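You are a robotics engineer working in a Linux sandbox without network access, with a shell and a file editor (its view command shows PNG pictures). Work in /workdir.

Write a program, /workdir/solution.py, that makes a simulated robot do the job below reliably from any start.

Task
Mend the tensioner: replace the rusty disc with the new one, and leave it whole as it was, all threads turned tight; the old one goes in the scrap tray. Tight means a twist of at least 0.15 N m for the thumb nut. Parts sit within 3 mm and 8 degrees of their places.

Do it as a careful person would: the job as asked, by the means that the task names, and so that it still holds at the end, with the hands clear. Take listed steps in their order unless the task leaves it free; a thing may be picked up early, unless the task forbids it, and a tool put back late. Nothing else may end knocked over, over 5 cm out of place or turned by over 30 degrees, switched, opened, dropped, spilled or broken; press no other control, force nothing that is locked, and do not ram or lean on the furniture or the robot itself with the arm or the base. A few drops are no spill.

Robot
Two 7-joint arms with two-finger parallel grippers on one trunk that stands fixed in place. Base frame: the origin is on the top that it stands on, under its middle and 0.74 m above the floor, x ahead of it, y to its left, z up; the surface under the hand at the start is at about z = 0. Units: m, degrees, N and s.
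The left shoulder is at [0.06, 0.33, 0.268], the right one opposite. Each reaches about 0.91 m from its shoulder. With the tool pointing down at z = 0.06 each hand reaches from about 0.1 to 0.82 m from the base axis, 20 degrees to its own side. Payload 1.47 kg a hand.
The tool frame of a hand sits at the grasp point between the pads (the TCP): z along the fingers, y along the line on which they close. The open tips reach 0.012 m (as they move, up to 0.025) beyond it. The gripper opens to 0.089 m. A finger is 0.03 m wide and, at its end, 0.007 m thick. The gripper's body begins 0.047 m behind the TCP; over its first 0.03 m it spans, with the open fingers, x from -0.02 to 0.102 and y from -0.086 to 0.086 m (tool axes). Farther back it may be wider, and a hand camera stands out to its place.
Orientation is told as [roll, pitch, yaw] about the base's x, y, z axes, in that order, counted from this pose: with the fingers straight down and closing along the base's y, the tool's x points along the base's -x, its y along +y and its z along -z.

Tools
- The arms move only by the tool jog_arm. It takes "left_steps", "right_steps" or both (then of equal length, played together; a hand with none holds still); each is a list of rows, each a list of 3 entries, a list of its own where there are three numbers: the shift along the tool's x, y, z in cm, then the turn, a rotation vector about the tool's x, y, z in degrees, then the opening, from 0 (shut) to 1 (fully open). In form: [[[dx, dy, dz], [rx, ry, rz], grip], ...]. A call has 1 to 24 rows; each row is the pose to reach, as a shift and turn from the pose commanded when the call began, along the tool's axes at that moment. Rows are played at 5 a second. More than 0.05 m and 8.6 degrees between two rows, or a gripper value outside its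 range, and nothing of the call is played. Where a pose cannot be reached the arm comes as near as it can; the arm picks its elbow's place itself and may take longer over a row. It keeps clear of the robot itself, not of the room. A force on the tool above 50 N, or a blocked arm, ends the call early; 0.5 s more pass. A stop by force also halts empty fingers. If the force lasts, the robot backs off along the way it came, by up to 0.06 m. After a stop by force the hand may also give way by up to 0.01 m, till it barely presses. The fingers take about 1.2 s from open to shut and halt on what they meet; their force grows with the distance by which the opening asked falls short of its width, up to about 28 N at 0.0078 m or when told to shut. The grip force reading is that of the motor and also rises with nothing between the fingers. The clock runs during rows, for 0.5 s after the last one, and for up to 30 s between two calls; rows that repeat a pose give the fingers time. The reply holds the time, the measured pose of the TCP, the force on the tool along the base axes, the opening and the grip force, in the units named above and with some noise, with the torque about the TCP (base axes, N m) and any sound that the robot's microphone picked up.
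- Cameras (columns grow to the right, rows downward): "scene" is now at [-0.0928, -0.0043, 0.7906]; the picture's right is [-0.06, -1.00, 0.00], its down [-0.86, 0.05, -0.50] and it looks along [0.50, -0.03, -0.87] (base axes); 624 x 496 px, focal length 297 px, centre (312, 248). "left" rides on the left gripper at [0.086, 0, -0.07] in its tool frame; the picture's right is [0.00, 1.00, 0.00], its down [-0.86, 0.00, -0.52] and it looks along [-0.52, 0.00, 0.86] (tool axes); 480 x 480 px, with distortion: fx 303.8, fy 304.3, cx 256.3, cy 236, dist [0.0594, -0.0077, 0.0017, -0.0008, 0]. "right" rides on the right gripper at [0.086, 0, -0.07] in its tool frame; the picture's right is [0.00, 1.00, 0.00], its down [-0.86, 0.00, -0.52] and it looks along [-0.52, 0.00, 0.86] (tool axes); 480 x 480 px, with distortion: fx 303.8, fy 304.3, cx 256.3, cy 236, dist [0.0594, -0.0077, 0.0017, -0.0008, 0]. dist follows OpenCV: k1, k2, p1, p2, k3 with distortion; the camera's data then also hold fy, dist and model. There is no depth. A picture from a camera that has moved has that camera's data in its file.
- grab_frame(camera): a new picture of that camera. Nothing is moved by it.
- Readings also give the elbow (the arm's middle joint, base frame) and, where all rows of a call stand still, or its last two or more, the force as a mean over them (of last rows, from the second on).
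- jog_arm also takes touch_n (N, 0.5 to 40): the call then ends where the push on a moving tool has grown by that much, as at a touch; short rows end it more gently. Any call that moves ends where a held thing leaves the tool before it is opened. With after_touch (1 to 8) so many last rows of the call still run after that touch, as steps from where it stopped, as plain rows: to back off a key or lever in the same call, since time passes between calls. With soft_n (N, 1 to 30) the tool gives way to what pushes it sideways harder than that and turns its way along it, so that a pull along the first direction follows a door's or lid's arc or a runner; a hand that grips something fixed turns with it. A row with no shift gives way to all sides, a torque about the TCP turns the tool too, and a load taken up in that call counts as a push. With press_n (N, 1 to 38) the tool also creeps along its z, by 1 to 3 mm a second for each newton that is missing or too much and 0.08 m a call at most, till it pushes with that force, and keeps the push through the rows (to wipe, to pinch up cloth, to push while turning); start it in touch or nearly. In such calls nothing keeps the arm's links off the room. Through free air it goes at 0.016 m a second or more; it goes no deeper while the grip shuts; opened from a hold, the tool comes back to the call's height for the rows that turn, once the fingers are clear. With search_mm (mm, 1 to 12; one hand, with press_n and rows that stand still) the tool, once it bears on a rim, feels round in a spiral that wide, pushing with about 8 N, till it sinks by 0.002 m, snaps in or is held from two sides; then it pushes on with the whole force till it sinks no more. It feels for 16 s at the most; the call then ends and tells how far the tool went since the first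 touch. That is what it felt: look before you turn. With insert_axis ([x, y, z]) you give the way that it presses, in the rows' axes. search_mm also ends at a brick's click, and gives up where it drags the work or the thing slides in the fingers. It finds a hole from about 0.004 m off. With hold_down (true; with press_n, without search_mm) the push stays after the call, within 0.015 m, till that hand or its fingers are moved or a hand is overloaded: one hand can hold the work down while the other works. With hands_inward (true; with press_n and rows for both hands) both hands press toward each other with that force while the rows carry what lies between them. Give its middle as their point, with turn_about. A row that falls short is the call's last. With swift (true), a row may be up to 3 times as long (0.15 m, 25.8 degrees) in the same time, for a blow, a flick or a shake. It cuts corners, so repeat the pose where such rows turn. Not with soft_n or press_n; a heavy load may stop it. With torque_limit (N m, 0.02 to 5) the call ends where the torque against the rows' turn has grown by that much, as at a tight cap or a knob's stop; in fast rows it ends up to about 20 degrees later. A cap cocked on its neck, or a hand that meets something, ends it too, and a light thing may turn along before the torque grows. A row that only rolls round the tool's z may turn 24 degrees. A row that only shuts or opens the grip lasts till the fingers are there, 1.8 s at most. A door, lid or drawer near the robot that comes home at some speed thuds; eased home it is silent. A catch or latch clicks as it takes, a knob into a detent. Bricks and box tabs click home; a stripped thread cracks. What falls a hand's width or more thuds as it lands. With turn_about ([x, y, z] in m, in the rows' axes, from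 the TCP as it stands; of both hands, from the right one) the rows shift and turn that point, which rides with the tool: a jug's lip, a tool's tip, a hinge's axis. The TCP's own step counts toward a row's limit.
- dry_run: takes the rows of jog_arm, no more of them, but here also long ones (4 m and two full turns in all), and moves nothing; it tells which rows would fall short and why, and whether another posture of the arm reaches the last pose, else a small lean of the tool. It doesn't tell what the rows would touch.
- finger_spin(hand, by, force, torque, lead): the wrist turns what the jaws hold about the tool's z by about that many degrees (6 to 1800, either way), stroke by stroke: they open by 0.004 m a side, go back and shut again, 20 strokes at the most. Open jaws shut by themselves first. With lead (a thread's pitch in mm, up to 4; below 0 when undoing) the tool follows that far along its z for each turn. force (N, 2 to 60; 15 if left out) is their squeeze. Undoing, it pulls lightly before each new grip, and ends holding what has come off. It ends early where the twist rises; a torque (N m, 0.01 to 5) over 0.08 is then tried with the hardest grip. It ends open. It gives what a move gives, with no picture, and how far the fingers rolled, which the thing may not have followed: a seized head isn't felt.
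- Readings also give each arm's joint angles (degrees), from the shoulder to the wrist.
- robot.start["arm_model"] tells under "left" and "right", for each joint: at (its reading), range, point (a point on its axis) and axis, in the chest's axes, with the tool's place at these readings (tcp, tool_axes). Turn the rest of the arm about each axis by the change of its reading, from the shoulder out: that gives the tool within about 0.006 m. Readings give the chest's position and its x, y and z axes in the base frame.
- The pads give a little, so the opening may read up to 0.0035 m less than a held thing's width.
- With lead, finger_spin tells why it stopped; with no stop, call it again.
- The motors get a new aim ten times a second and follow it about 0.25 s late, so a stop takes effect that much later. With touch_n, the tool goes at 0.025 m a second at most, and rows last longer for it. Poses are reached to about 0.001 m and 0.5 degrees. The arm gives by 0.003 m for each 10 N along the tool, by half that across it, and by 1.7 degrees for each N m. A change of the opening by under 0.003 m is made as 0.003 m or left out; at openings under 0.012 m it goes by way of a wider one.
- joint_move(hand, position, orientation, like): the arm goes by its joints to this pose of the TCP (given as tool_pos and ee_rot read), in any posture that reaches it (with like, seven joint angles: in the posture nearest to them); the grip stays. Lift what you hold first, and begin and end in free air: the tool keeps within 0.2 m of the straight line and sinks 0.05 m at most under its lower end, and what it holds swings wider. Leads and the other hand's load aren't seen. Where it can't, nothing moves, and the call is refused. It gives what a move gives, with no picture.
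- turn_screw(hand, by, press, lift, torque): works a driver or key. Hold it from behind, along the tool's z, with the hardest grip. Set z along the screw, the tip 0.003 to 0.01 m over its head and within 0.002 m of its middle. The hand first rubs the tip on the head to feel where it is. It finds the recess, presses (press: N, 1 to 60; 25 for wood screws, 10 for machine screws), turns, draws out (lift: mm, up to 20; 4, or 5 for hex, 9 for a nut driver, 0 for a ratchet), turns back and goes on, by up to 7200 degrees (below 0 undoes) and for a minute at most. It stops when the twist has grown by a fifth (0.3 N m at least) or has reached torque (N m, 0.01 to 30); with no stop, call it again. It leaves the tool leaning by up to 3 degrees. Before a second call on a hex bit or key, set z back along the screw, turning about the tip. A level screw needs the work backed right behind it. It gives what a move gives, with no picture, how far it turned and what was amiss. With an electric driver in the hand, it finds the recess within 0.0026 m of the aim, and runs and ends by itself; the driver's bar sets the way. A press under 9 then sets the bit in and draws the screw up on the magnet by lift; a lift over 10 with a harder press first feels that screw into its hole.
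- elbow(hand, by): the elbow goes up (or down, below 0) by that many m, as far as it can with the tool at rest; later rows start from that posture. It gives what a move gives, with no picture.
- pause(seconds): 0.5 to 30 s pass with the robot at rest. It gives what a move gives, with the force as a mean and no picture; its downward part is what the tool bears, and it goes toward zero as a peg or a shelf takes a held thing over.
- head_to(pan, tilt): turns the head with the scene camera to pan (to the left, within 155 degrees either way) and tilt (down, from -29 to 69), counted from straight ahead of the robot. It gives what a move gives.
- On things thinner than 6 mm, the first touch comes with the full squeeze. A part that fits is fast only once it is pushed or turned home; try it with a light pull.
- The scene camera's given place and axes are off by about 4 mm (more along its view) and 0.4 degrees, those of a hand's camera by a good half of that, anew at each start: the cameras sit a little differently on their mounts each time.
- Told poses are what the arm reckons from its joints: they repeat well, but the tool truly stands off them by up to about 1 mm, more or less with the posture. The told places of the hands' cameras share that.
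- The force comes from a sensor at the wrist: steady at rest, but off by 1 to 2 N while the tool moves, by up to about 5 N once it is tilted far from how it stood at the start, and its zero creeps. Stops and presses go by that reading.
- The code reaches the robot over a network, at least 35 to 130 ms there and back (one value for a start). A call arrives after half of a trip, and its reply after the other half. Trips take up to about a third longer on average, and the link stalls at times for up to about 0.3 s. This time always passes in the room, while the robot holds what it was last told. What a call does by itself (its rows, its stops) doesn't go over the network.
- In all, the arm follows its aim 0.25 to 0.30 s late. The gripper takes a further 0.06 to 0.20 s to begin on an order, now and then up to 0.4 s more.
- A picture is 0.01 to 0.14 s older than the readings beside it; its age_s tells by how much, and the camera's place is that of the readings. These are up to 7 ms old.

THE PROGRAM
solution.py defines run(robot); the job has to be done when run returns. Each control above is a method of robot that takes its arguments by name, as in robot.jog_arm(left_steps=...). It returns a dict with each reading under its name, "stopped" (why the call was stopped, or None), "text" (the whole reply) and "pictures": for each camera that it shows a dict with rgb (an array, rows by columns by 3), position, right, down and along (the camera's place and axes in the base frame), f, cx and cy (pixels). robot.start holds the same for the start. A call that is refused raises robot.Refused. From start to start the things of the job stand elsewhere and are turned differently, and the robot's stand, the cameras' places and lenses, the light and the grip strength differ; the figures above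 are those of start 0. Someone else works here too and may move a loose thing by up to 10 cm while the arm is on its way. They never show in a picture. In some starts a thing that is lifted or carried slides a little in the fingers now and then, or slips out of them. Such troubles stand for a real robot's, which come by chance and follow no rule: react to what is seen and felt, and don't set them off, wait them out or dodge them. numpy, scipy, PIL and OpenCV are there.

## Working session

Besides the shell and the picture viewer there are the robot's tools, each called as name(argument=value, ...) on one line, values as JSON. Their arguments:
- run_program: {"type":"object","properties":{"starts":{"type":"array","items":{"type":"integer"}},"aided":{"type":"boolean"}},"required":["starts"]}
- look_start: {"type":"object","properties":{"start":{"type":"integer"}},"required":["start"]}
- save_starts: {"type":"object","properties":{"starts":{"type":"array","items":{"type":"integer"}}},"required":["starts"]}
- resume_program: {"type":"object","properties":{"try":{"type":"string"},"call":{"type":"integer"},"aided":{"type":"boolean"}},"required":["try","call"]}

Start 0 reads:
clock: 0.0
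left_tool_pos: [0.4159, 0.2029, 0.2519]
left_ee_rot: [0.0, 0.0, 0.0]
left_force: [0.2, 0.1, 0.0]
left_torque: [-0.01, 0.02, 0.0]
left_finger_gap: 0.0888
left_gripper_force: 0.2
left_joint angles: [37.5, -19.3, -16.0, 131.7, -5.7, 67.0, -155.4]
left_elbow: [0.03, 0.3721, 0.5609]
right_tool_pos: [0.3689, -0.1315, 0.3431]
right_ee_rot: [0.0, 0.0, 0.0]
right_force: [0.0, 0.0, 0.0]
right_torque: [0.01, 0.01, 0.0]
right_finger_gap: 0.0888
right_gripper_force: 0.1
right_joint angles: [60.4, -23.6, -22.0, 119.2, -8.7, 82.9, -138.8]
right_elbow: [0.041, -0.4029, 0.5561]
chest position: [0.0001, -0.0001, 0.268]
chest axes: [[1.0, 0.0004, 0.0], [-0.0004, 1.0, 0.0], [0.0, 0.0, 1.0]]
head pan, tilt: [-3.7, 59.9]
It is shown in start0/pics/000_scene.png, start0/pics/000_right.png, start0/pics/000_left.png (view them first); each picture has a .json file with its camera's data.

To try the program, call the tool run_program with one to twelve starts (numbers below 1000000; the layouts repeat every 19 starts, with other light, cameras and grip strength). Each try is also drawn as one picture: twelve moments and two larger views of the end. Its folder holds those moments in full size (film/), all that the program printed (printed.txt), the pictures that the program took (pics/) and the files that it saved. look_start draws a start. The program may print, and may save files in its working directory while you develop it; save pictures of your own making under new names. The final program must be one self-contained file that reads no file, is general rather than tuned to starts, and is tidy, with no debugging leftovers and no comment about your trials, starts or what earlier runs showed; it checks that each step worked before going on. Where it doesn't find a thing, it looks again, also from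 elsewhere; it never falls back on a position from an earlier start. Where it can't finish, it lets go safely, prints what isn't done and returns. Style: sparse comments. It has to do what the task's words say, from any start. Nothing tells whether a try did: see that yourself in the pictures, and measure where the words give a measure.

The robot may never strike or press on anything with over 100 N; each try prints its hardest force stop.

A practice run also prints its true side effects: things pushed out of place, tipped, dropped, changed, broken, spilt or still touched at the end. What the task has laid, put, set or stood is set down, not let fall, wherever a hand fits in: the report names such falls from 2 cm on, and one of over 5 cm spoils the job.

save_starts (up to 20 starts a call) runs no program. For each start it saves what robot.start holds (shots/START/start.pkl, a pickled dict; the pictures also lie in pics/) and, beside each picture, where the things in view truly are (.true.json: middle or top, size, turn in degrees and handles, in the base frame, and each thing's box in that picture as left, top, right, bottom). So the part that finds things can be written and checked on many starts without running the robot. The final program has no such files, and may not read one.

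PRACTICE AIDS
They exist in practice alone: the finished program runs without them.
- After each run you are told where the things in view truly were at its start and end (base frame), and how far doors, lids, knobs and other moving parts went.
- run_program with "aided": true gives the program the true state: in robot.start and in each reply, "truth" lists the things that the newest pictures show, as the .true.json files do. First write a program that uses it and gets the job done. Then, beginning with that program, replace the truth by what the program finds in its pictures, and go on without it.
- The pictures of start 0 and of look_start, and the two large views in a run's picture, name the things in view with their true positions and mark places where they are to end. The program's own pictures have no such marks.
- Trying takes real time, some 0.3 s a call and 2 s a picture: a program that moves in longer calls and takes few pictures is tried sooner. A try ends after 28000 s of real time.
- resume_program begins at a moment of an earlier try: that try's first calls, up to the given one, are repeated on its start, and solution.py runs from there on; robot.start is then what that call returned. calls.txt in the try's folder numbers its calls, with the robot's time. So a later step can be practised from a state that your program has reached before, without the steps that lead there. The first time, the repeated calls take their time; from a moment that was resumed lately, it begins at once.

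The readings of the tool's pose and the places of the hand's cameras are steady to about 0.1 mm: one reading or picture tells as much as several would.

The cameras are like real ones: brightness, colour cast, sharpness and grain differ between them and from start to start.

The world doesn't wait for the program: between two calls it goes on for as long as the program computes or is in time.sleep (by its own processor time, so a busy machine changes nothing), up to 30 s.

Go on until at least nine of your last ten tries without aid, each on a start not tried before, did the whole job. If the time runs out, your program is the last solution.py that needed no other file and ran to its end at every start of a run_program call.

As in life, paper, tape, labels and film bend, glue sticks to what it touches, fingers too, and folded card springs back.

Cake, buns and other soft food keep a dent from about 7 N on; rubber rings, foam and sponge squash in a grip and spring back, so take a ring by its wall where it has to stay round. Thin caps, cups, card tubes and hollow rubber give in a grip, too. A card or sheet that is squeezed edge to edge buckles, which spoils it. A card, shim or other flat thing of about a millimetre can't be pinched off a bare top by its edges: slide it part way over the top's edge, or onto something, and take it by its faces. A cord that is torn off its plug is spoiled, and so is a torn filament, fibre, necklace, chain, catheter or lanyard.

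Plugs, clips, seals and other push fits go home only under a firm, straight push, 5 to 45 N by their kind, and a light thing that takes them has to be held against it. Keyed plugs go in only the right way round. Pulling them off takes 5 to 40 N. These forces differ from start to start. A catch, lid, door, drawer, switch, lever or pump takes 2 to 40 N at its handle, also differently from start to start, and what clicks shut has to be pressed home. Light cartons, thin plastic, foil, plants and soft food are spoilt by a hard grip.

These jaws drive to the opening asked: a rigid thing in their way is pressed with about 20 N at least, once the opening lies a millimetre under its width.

```bash
cd /workdir; ls -laR . | head -50; cat start0/pics/*.json; nproc; free -g; python3 -c "import cv2, numpy, scipy, sys; print(cv2.__version__, numpy.__version__, scipy.__version__, sys.version)"
```

```text
.:
total 16
drwxr-xr-x  4 agent agent 4096 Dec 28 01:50 .
drwxr-xr-x 22 root  root  4096 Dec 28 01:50 ..
drwxr-xr-x  2 agent agent 4096 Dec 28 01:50 pics
drwxr-xr-x  3 agent agent 4096 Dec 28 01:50 start0

./pics:
total 8
drwxr-xr-x 2 agent agent 4096 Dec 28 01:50 .
drwxr-xr-x 4 agent agent 4096 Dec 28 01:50 ..

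./start0:
total 12
drwxr-xr-x 3 agent agent 4096 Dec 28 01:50 .
drwxr-xr-x 4 agent agent 4096 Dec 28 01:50 ..
drwxr-xr-x 2 agent agent 4096 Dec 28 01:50 pics

./start0/pics:
total 1188
drwxr-xr-x 2 agent agent   4096 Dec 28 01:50 .
drwxr-xr-x 3 agent agent   4096 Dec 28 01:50 ..
-rw-r--r-- 1 agent agent    275 Jan  1  1970 000_left.json
-rw-r--r-- 1 agent agent 367385 Jan  1  1970 000_left.png
-rw-r--r-- 1 agent agent    262 Jan  1  1970 000_right.json
-rw-r--r-- 1 agent agent 353258 Jan  1  1970 000_right.png
-rw-r--r-- 1 agent agent    200 Jan  1  1970 000_scene.json
-rw-r--r-- 1 agent agent 469664 Jan  1  1970 000_scene.png
{"position": [0.3298, 0.2024, 0.3224], "right": [-0.0003, 1.0, -0.0001], "down": [0.8562, 0.0004, 0.5166], "along": [0.5166, 0.0001, -0.8562], "f": 303.8, "cx": 256.3, "cy": 236.0, "fy": 304.3, "dist": [0.0594, -0.0077, 0.0017, -0.0008, 0], "model": "radial", "age_s": 0.025}{"position": [0.2839, -0.1311, 0.4133], "right": [0.0, 1.0, -0.0001], "down": [0.856, 0.0, 0.517], "along": [0.517, 0.0, -0.856], "f": 303.8, "cx": 256.3, "cy": 236.0, "fy": 304.3, "dist": [0.0594, -0.0077, 0.0017, -0.0008, 0], "model": "radial", "age_s": 0.025}{"position": [-0.0928, -0.0043, 0.7906], "right": [-0.0634, -0.998, 0.0], "down": [-0.8637, 0.0548, -0.5009], "along": [0.4999, -0.0317, -0.8655], "f": 296.9, "cx": 312.0, "cy": 248.0, "age_s": 0.042}2
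               total        used        free      shared  buff/cache   available
Mem:               3           0           3           0           0           3
Swap:              0           0           0
4.12.0 2.3.5 1.16.1 3.13.15 (main, Aug  5 2026, 12:25:43) [GCC 15.3.0]
```

View /workdir/start0/pics/000_scene.png

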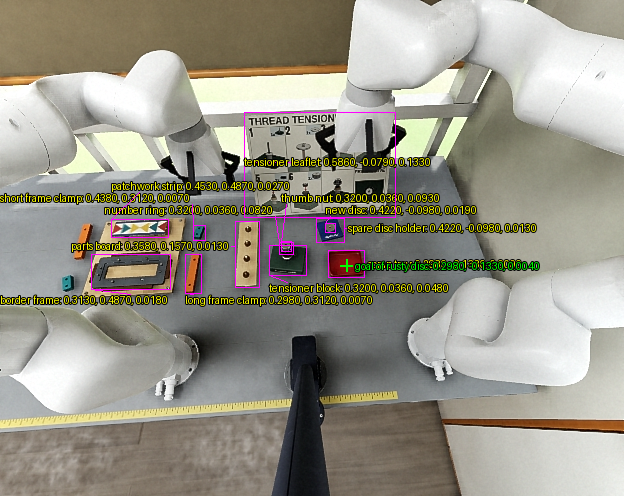

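View /workdir/start0/pics/000_right.png

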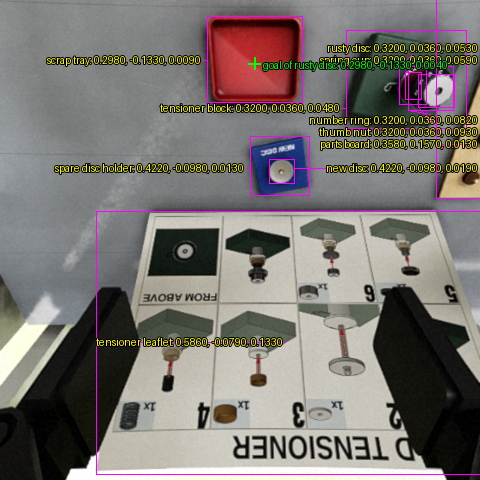

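View /workdir/start0/pics/000_left.png

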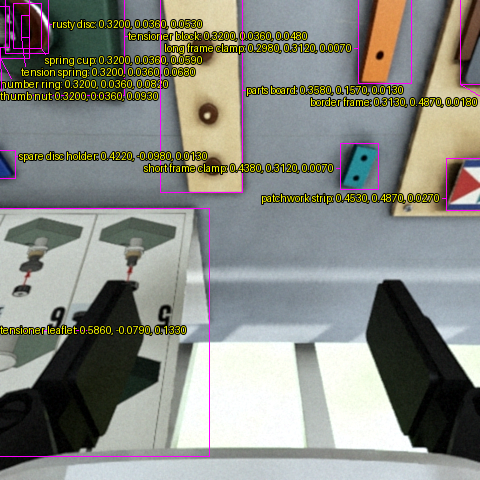

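save_starts(starts=[0,1,2,3,4,5,6,7,8,9,10,11,12,13,14,15,16,17,18])

```text
shots/0: start.pkl, pics/000_scene.true.json, pics/000_right.true.json, pics/000_left.true.json
shots/1: start.pkl, pics/000_scene.true.json, pics/000_right.true.json, pics/000_left.true.json
shots/2: start.pkl, pics/000_scene.true.json, pics/000_right.true.json, pics/000_left.true.json
shots/3: start.pkl, pics/000_scene.true.json, pics/000_right.true.json, pics/000_left.true.json
shots/4: start.pkl, pics/000_scene.true.json, pics/000_right.true.json, pics/000_left.true.json
shots/5: start.pkl, pics/000_scene.true.json, pics/000_right.true.json, pics/000_left.true.json
shots/6: start.pkl, pics/000_scene.true.json, pics/000_right.true.json, pics/000_left.true.json
shots/7: start.pkl, pics/000_scene.true.json, pics/000_right.true.json, pics/000_left.true.json
shots/8: start.pkl, pics/000_scene.true.json, pics/000_right.true.json, pics/000_left.true.json
shots/9: start.pkl, pics/000_scene.true.json, pics/000_right.true.json, pics/000_left.true.json
shots/10: start.pkl, pics/000_scene.true.json, pics/000_right.true.json, pics/000_left.true.json
shots/11: start.pkl, pics/000_scene.true.json, pics/000_right.true.json, pics/000_left.true.json
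shots/12: start.pkl, pics/000_scene.true.json, pics/000_right.true.json, pics/000_left.true.json
shots/13: start.pkl, pics/000_scene.true.json, pics/000_right.true.json, pics/000_left.true.json
shots/14: start.pkl, pics/000_scene.true.json, pics/000_right.true.json, pics/000_left.true.json
shots/15: start.pkl, pics/000_scene.true.json, pics/000_right.true.json, pics/000_left.true.json
shots/16: start.pkl, pics/000_scene.true.json, pics/000_right.true.json, pics/000_left.true.json
shots/17: start.pkl, pics/000_scene.true.json, pics/000_right.true.json, pics/000_left.true.json
shots/18: start.pkl, pics/000_scene.true.json, pics/000_right.true.json, pics/000_left.true.json
```

```bash
cd /workdir; ls -R shots/0; cat shots/0/pics/000_scene.true.json; echo; cat shots/0/pics/000_right.true.json; echo; python3 -c "
import pickle
d=pickle.load(open('shots/0/start.pkl','rb'))
for k,v in d.items():
    if k=='pictures':
        for c,p in v.items(): print(c,{a:(b if a!='rgb' else b.shape) for a,b in p.items()})
    else: print(k,':',v)
"
```

```text
shots/0:
pics
start.pkl

shots/0/pics:
000_left.json
000_left.png
000_left.true.json
000_right.json
000_right.png
000_right.true.json
000_scene.json
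000_scene.png
000_scene.true.json
{"time_s": 0.0, "things": [{"name": "tensioner block", "centre": [0.32, 0.036, 0.048], "size": [0.1, 0.08, 0.096], "yaw": -100.0, "tilt": 0, "foot_top_z": [0.0, 0.096], "box": [269, 245, 306, 275]}, {"name": "new disc", "centre": [0.422, -0.098, 0.019], "size": [0.032, 0.032, 0.005], "yaw": -79.0, "tilt": 0, "foot_top_z": [0.016, 0.021], "box": [325, 223, 335, 232]}, {"name": "spring cup", "centre": [0.32, 0.036, 0.059], "size": [0.025, 0.025, 0.009], "yaw": -100.0, "tilt": 0, "foot_top_z": [0.055, 0.064]}, {"name": "tension spring", "centre": [0.32, 0.036, 0.068], "size": [0.017, 0.017, 0.02], "yaw": -100.0, "tilt": 0, "foot_top_z": [0.058, 0.078]}, {"name": "number ring", "centre": [0.32, 0.036, 0.082], "size": [0.035, 0.035, 0.009], "yaw": -100.0, "tilt": 0, "foot_top_z": [0.078, 0.087], "box": [279, 242, 293, 254]}, {"name": "thumb nut", "centre": [0.32, 0.036, 0.093], "size": [0.024, 0.024, 0.012], "yaw": -100.0, "tilt": 0, "foot_top_z": [0.087, 0.099], "box": [281, 241, 291, 251]}, {"name": "rusty disc", "centre": [0.32, 0.036, 0.053], "size": [0.032, 0.032, 0.005], "yaw": -100.0, "tilt": 0, "foot_top_z": [0.05, 0.055]}, {"name": "scrap tray", "top": [0.298, -0.133, 0.004], "size": [0.09, 0.07], "yaw": -90.0}, {"name": "parts board", "centre": [0.358, 0.157, 0.013], "size": [0.22, 0.06, 0.025], "yaw": 0.0, "tilt": 0, "foot_top_z": [0.0, 0.025], "box": [235, 221, 259, 287]}, {"name": "short frame clamp", "centre": [0.438, 0.312, 0.007], "size": [0.022, 0.042, 0.014], "yaw": -102.0, "tilt": 0, "foot_top_z": [0.0, 0.014], "box": [193, 225, 205, 240]}, {"name": "long frame clamp", "centre": [0.298, 0.312, 0.007], "size": [0.12, 0.022, 0.014], "yaw": -2.0, "tilt": 0, "foot_top_z": [0.0, 0.014], "box": [185, 254, 201, 293]}, {"name": "tensioner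 leaflet", "centre": [0.586, -0.079, 0.133], "size": [0.42, 0.193, 0.265], "yaw": -90.0, "tilt": 0, "foot_top_z": [0.0, 0.265], "box": [244, 112, 395, 217]}, {"name": "spare disc holder", "centre": [0.422, -0.098, 0.013], "size": [0.07, 0.07, 0.025], "yaw": -79.0, "tilt": 0, "foot_top_z": [0.0, 0.025], "box": [316, 218, 344, 242]}, {"name": "scrap tray", "centre": [0.298, -0.133, 0.009], "size": [0.1, 0.08, 0.018], "yaw": -90.0, "tilt": 0, "foot_top_z": [0.0, 0.018], "box": [328, 250, 364, 277]}, {"name": "patchwork strip", "centre": [0.453, 0.487, 0.027], "size": [0.16, 0.055, 0.003], "yaw": -90.0, "tilt": 0, "foot_top_z": [0.025, 0.028], "box": [111, 219, 168, 237]}, {"name": "border frame", "centre": [0.313, 0.487, 0.018], "size": [0.2, 0.096, 0.017], "yaw": -90.0, "tilt": 0, "foot_top_z": [0.009, 0.026], "box": [91, 254, 170, 289]}]}
{"time_s": 0.0, "things": [{"name": "tensioner block", "centre": [0.32, 0.036, 0.048], "size": [0.1, 0.08, 0.096], "yaw": -100.0, "tilt": 0, "foot_top_z": [0.0, 0.096], "box": [346, 30, 466, 128]}, {"name": "new disc", "centre": [0.422, -0.098, 0.019], "size": [0.032, 0.032, 0.005], "yaw": -79.0, "tilt": 0, "foot_top_z": [0.016, 0.021], "box": [269, 159, 294, 183]}, {"name": "spring cup", "centre": [0.32, 0.036, 0.059], "size": [0.025, 0.025, 0.009], "yaw": -100.0, "tilt": 0, "foot_top_z": [0.055, 0.064], "box": [405, 72, 421, 99]}, {"name": "tension spring", "centre": [0.32, 0.036, 0.068], "size": [0.017, 0.017, 0.02], "yaw": -100.0, "tilt": 0, "foot_top_z": [0.058, 0.078]}, {"name": "number ring", "centre": [0.32, 0.036, 0.082], "size": [0.035, 0.035, 0.009], "yaw": -100.0, "tilt": 0, "foot_top_z": [0.078, 0.087], "box": [408, 66, 453, 110]}, {"name": "thumb nut", "centre": [0.32, 0.036, 0.093], "size": [0.024, 0.024, 0.012], "yaw": -100.0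, "tilt": 0, "foot_top_z": [0.087, 0.099], "box": [418, 74, 454, 107]}, {"name": "rusty disc", "centre": [0.32, 0.036, 0.053], "size": [0.032, 0.032, 0.005], "yaw": -100.0, "tilt": 0, "foot_top_z": [0.05, 0.055], "box": [399, 68, 426, 104]}, {"name": "scrap tray", "top": [0.298, -0.133, 0.004], "size": [0.09, 0.07], "yaw": -90.0}, {"name": "parts board", "centre": [0.358, 0.157, 0.013], "size": [0.22, 0.06, 0.025], "yaw": 0.0, "tilt": 0, "foot_top_z": [0.0, 0.025], "box": [436, -2, 518, 198]}, {"name": "short frame clamp", "centre": [0.438, 0.312, 0.007], "size": [0.022, 0.042, 0.014], "yaw": -102.0, "tilt": 0, "foot_top_z": [0.0, 0.014]}, {"name": "long frame clamp", "centre": [0.298, 0.312, 0.007], "size": [0.12, 0.022, 0.014], "yaw": -2.0, "tilt": 0, "foot_top_z": [0.0, 0.014]}, {"name": "tensioner leaflet", "centre": [0.586, -0.079, 0.133], "size": [0.42, 0.193, 0.265], "yaw": -90.0, "tilt": 0, "foot_top_z": [0.0, 0.265], "box": [96, 211, 510, 474]}, {"name": "spare disc holder", "centre": [0.422, -0.098, 0.013], "size": [0.07, 0.07, 0.025], "yaw": -79.0, "tilt": 0, "foot_top_z": [0.0, 0.025], "box": [250, 136, 309, 195]}, {"name": "scrap tray", "centre": [0.298, -0.133, 0.009], "size": [0.1, 0.08, 0.018], "yaw": -90.0, "tilt": 0, "foot_top_z": [0.0, 0.018], "box": [207, 16, 302, 102]}, {"name": "patchwork strip", "centre": [0.453, 0.487, 0.027], "size": [0.16, 0.055, 0.003], "yaw": -90.0, "tilt": 0, "foot_top_z": [0.025, 0.028]}, {"name": "border frame", "centre": [0.313, 0.487, 0.018], "size": [0.2, 0.096, 0.017], "yaw": -90.0, "tilt": 0, "foot_top_z": [0.009, 0.026]}]}
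stopped : None
text : clock: 0.0
left_tool_pos: [0.4159, 0.2029, 0.2519]
left_ee_rot: [0.0, 0.0, 0.0]
left_force: [0.2, 0.1, 0.0]
left_torque: [-0.01, 0.02, 0.0]
left_finger_gap: 0.0888
left_gripper_force: 0.2
left_joint angles: [37.5, -19.3, -16.0, 131.7, -5.7, 67.0, -155.4]
left_elbow: [0.03, 0.3721, 0.5609]
right_tool_pos: [0.3689, -0.1315, 0.3431]
right_ee_rot: [0.0, 0.0, 0.0]
right_force: [0.0, 0.0, 0.0]
right_torque: [0.01, 0.01, 0.0]
right_finger_gap: 0.0888
right_gripper_force: 0.1
right_joint angles: [60.4, -23.6, -22.0, 119.2, -8.7, 82.9, -138.8]
right_elbow: [0.041, -0.4029, 0.5561]
chest position: [0.0001, -0.0001, 0.268]
chest axes: [[1.0, 0.0004, 0.0], [-0.0004, 1.0, 0.0], [0.0, 0.0, 1.0]]
head pan, tilt: [-3.7, 59.9]
clock : 0.0
left_tool_pos : [0.4159, 0.2029, 0.2519]
left_ee_rot : [0.0, 0.0, 0.0]
left_force : [0.2, 0.1, 0.0]
left_torque : [-0.01, 0.02, 0.0]
left_finger_gap : 0.0888
left_gripper_force : 0.2
left_joint angles : [37.5, -19.3, -16.0, 131.7, -5.7, 67.0, -155.4]
left_elbow : [0.03, 0.3721, 0.5609]
right_tool_pos : [0.3689, -0.1315, 0.3431]
right_ee_rot : [0.0, 0.0, 0.0]
right_force : [0.0, 0.0, 0.0]
right_torque : [0.01, 0.01, 0.0]
right_finger_gap : 0.0888
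right_gripper_force : 0.1
right_joint angles : [60.4, -23.6, -22.0, 119.2, -8.7, 82.9, -138.8]
right_elbow : [0.041, -0.4029, 0.5561]
chest position : [0.0001, -0.0001, 0.268]
chest axes : [[1.0, 0.0004, 0.0], [-0.0004, 1.0, 0.0], [0.0, 0.0, 1.0]]
head pan, tilt : [-3.7, 59.9]
scene {'position': array([-0.0928, -0.0043,  0.7906]), 'right': array([-0.0634, -0.998 ,  0.    ]), 'down': array([-0.8637,  0.0548, -0.5009]), 'along': array([ 0.4999, -0.0317, -0.8655]), 'f': 296.9, 'cx': 312.0, 'cy': 248.0, 'age_s': 0.042, 'rgb': (496, 624, 3)}
right {'position': array([ 0.2839, -0.1311,  0.4133]), 'right': array([ 0.e+00,  1.e+00, -1.e-04]), 'down': array([0.856, 0.   , 0.517]), 'along': array([ 0.517,  0.   , -0.856]), 'f': 303.8, 'cx': 256.3, 'cy': 236.0, 'fy': 304.3, 'dist': array([ 0.0594, -0.0077,  0.0017, -0.0008,  0.    ]), 'model': 'radial', 'age_s': 0.025, 'rgb': (480, 480, 3)}
left {'position': array([0.3298, 0.2024, 0.3224]), 'right': array([-3.e-04,  1.e+00, -1.e-04]), 'down': array([8.562e-01, 4.000e-04, 5.166e-01]), 'along': array([ 5.166e-01,  1.000e-04, -8.562e-01]), 'f': 303.8, 'cx': 256.3, 'cy': 236.0, 'fy': 304.3, 'dist': array([ 0.0594, -0.0077,  0.0017, -0.0008,  0.    ]), 'model': 'radial', 'age_s': 0.025, 'rgb': (480, 480, 3)}
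arm_model : {'left': {'at': [37.54, -19.32, -15.99, 131.67, -5.67, 67.04, -155.36], 'range': [[-175.0, 175.0], [-116.0, 118.0], [-175.0, 175.0], [-3.0, 181.0], [-175.0, 175.0], [-95.0, 178.0], [-175.0, 175.0]], 'point': [[0.06, 0.33, 0.0], [0.06, 0.33, 0.0], [-0.0169, 0.3891, 0.2765], [0.0297, 0.3715, 0.2932], [0.347, 0.2345, 0.2307], [0.347, 0.2345, 0.2307], [0.4161, 0.2028, 0.1337]], 'axis': [[0.0, 0.0, -1.0], [0.6093, 0.7929, 0.0], [0.2623, -0.2016, -0.9437], [0.3796, 0.9206, -0.0911], [-0.8371, 0.3838, 0.3899], [0.4167, 0.9091, -0.0002], [-0.0001, 0.0002, 1.0]], 'slides': [False, False, False, False, False, False, False], 'tcp': [0.4161, 0.2028, -0.0161], 'tool_axes': [[-1.0, -0.0003, -0.0001], [-0.0003, 1.0, -0.0002], [0.0001, -0.0002, -1.0]]}, 'right': {'at': [60.41, -23.6, -21.98, 119.22, -8.7, 82.89, -138.82], 'range': [[-175.0, 175.0], [-116.0, 118.0], [-175.0, 175.0], [-3.0, 181.0], [-175.0, 175.0], [-95.0, 178.0], [-175.0, 175.0]], 'point': [[0.06, -0.33, 0.0], [0.06, -0.33, 0.0], [0.0021, -0.432, 0.2685], [0.0412, -0.4029, 0.288], [0.3118, -0.1816, 0.3218], [0.3118, -0.1816, 0.3218], [0.369, -0.1316, 0.2248]], 'axis': [[0.0, 0.0, 1.0], [-0.8696, 0.4937, 0.0], [-0.1976, -0.3481, 0.9164], [-0.6371, 0.7561, 0.1498], [0.7467, 0.6536, -0.1233], [-0.6587, 0.7524, -0.0003], [0.0005, 0.0, -1.0]], 'slides': [False, False, False, False, False, False, False], 'tcp': [0.3691, -0.1315, 0.075], 'tool_axes': [[-1.0, -0.0003, -0.0005], [-0.0003, 1.0, 0.0], [0.0005, 0.0, -1.0]]}}
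```

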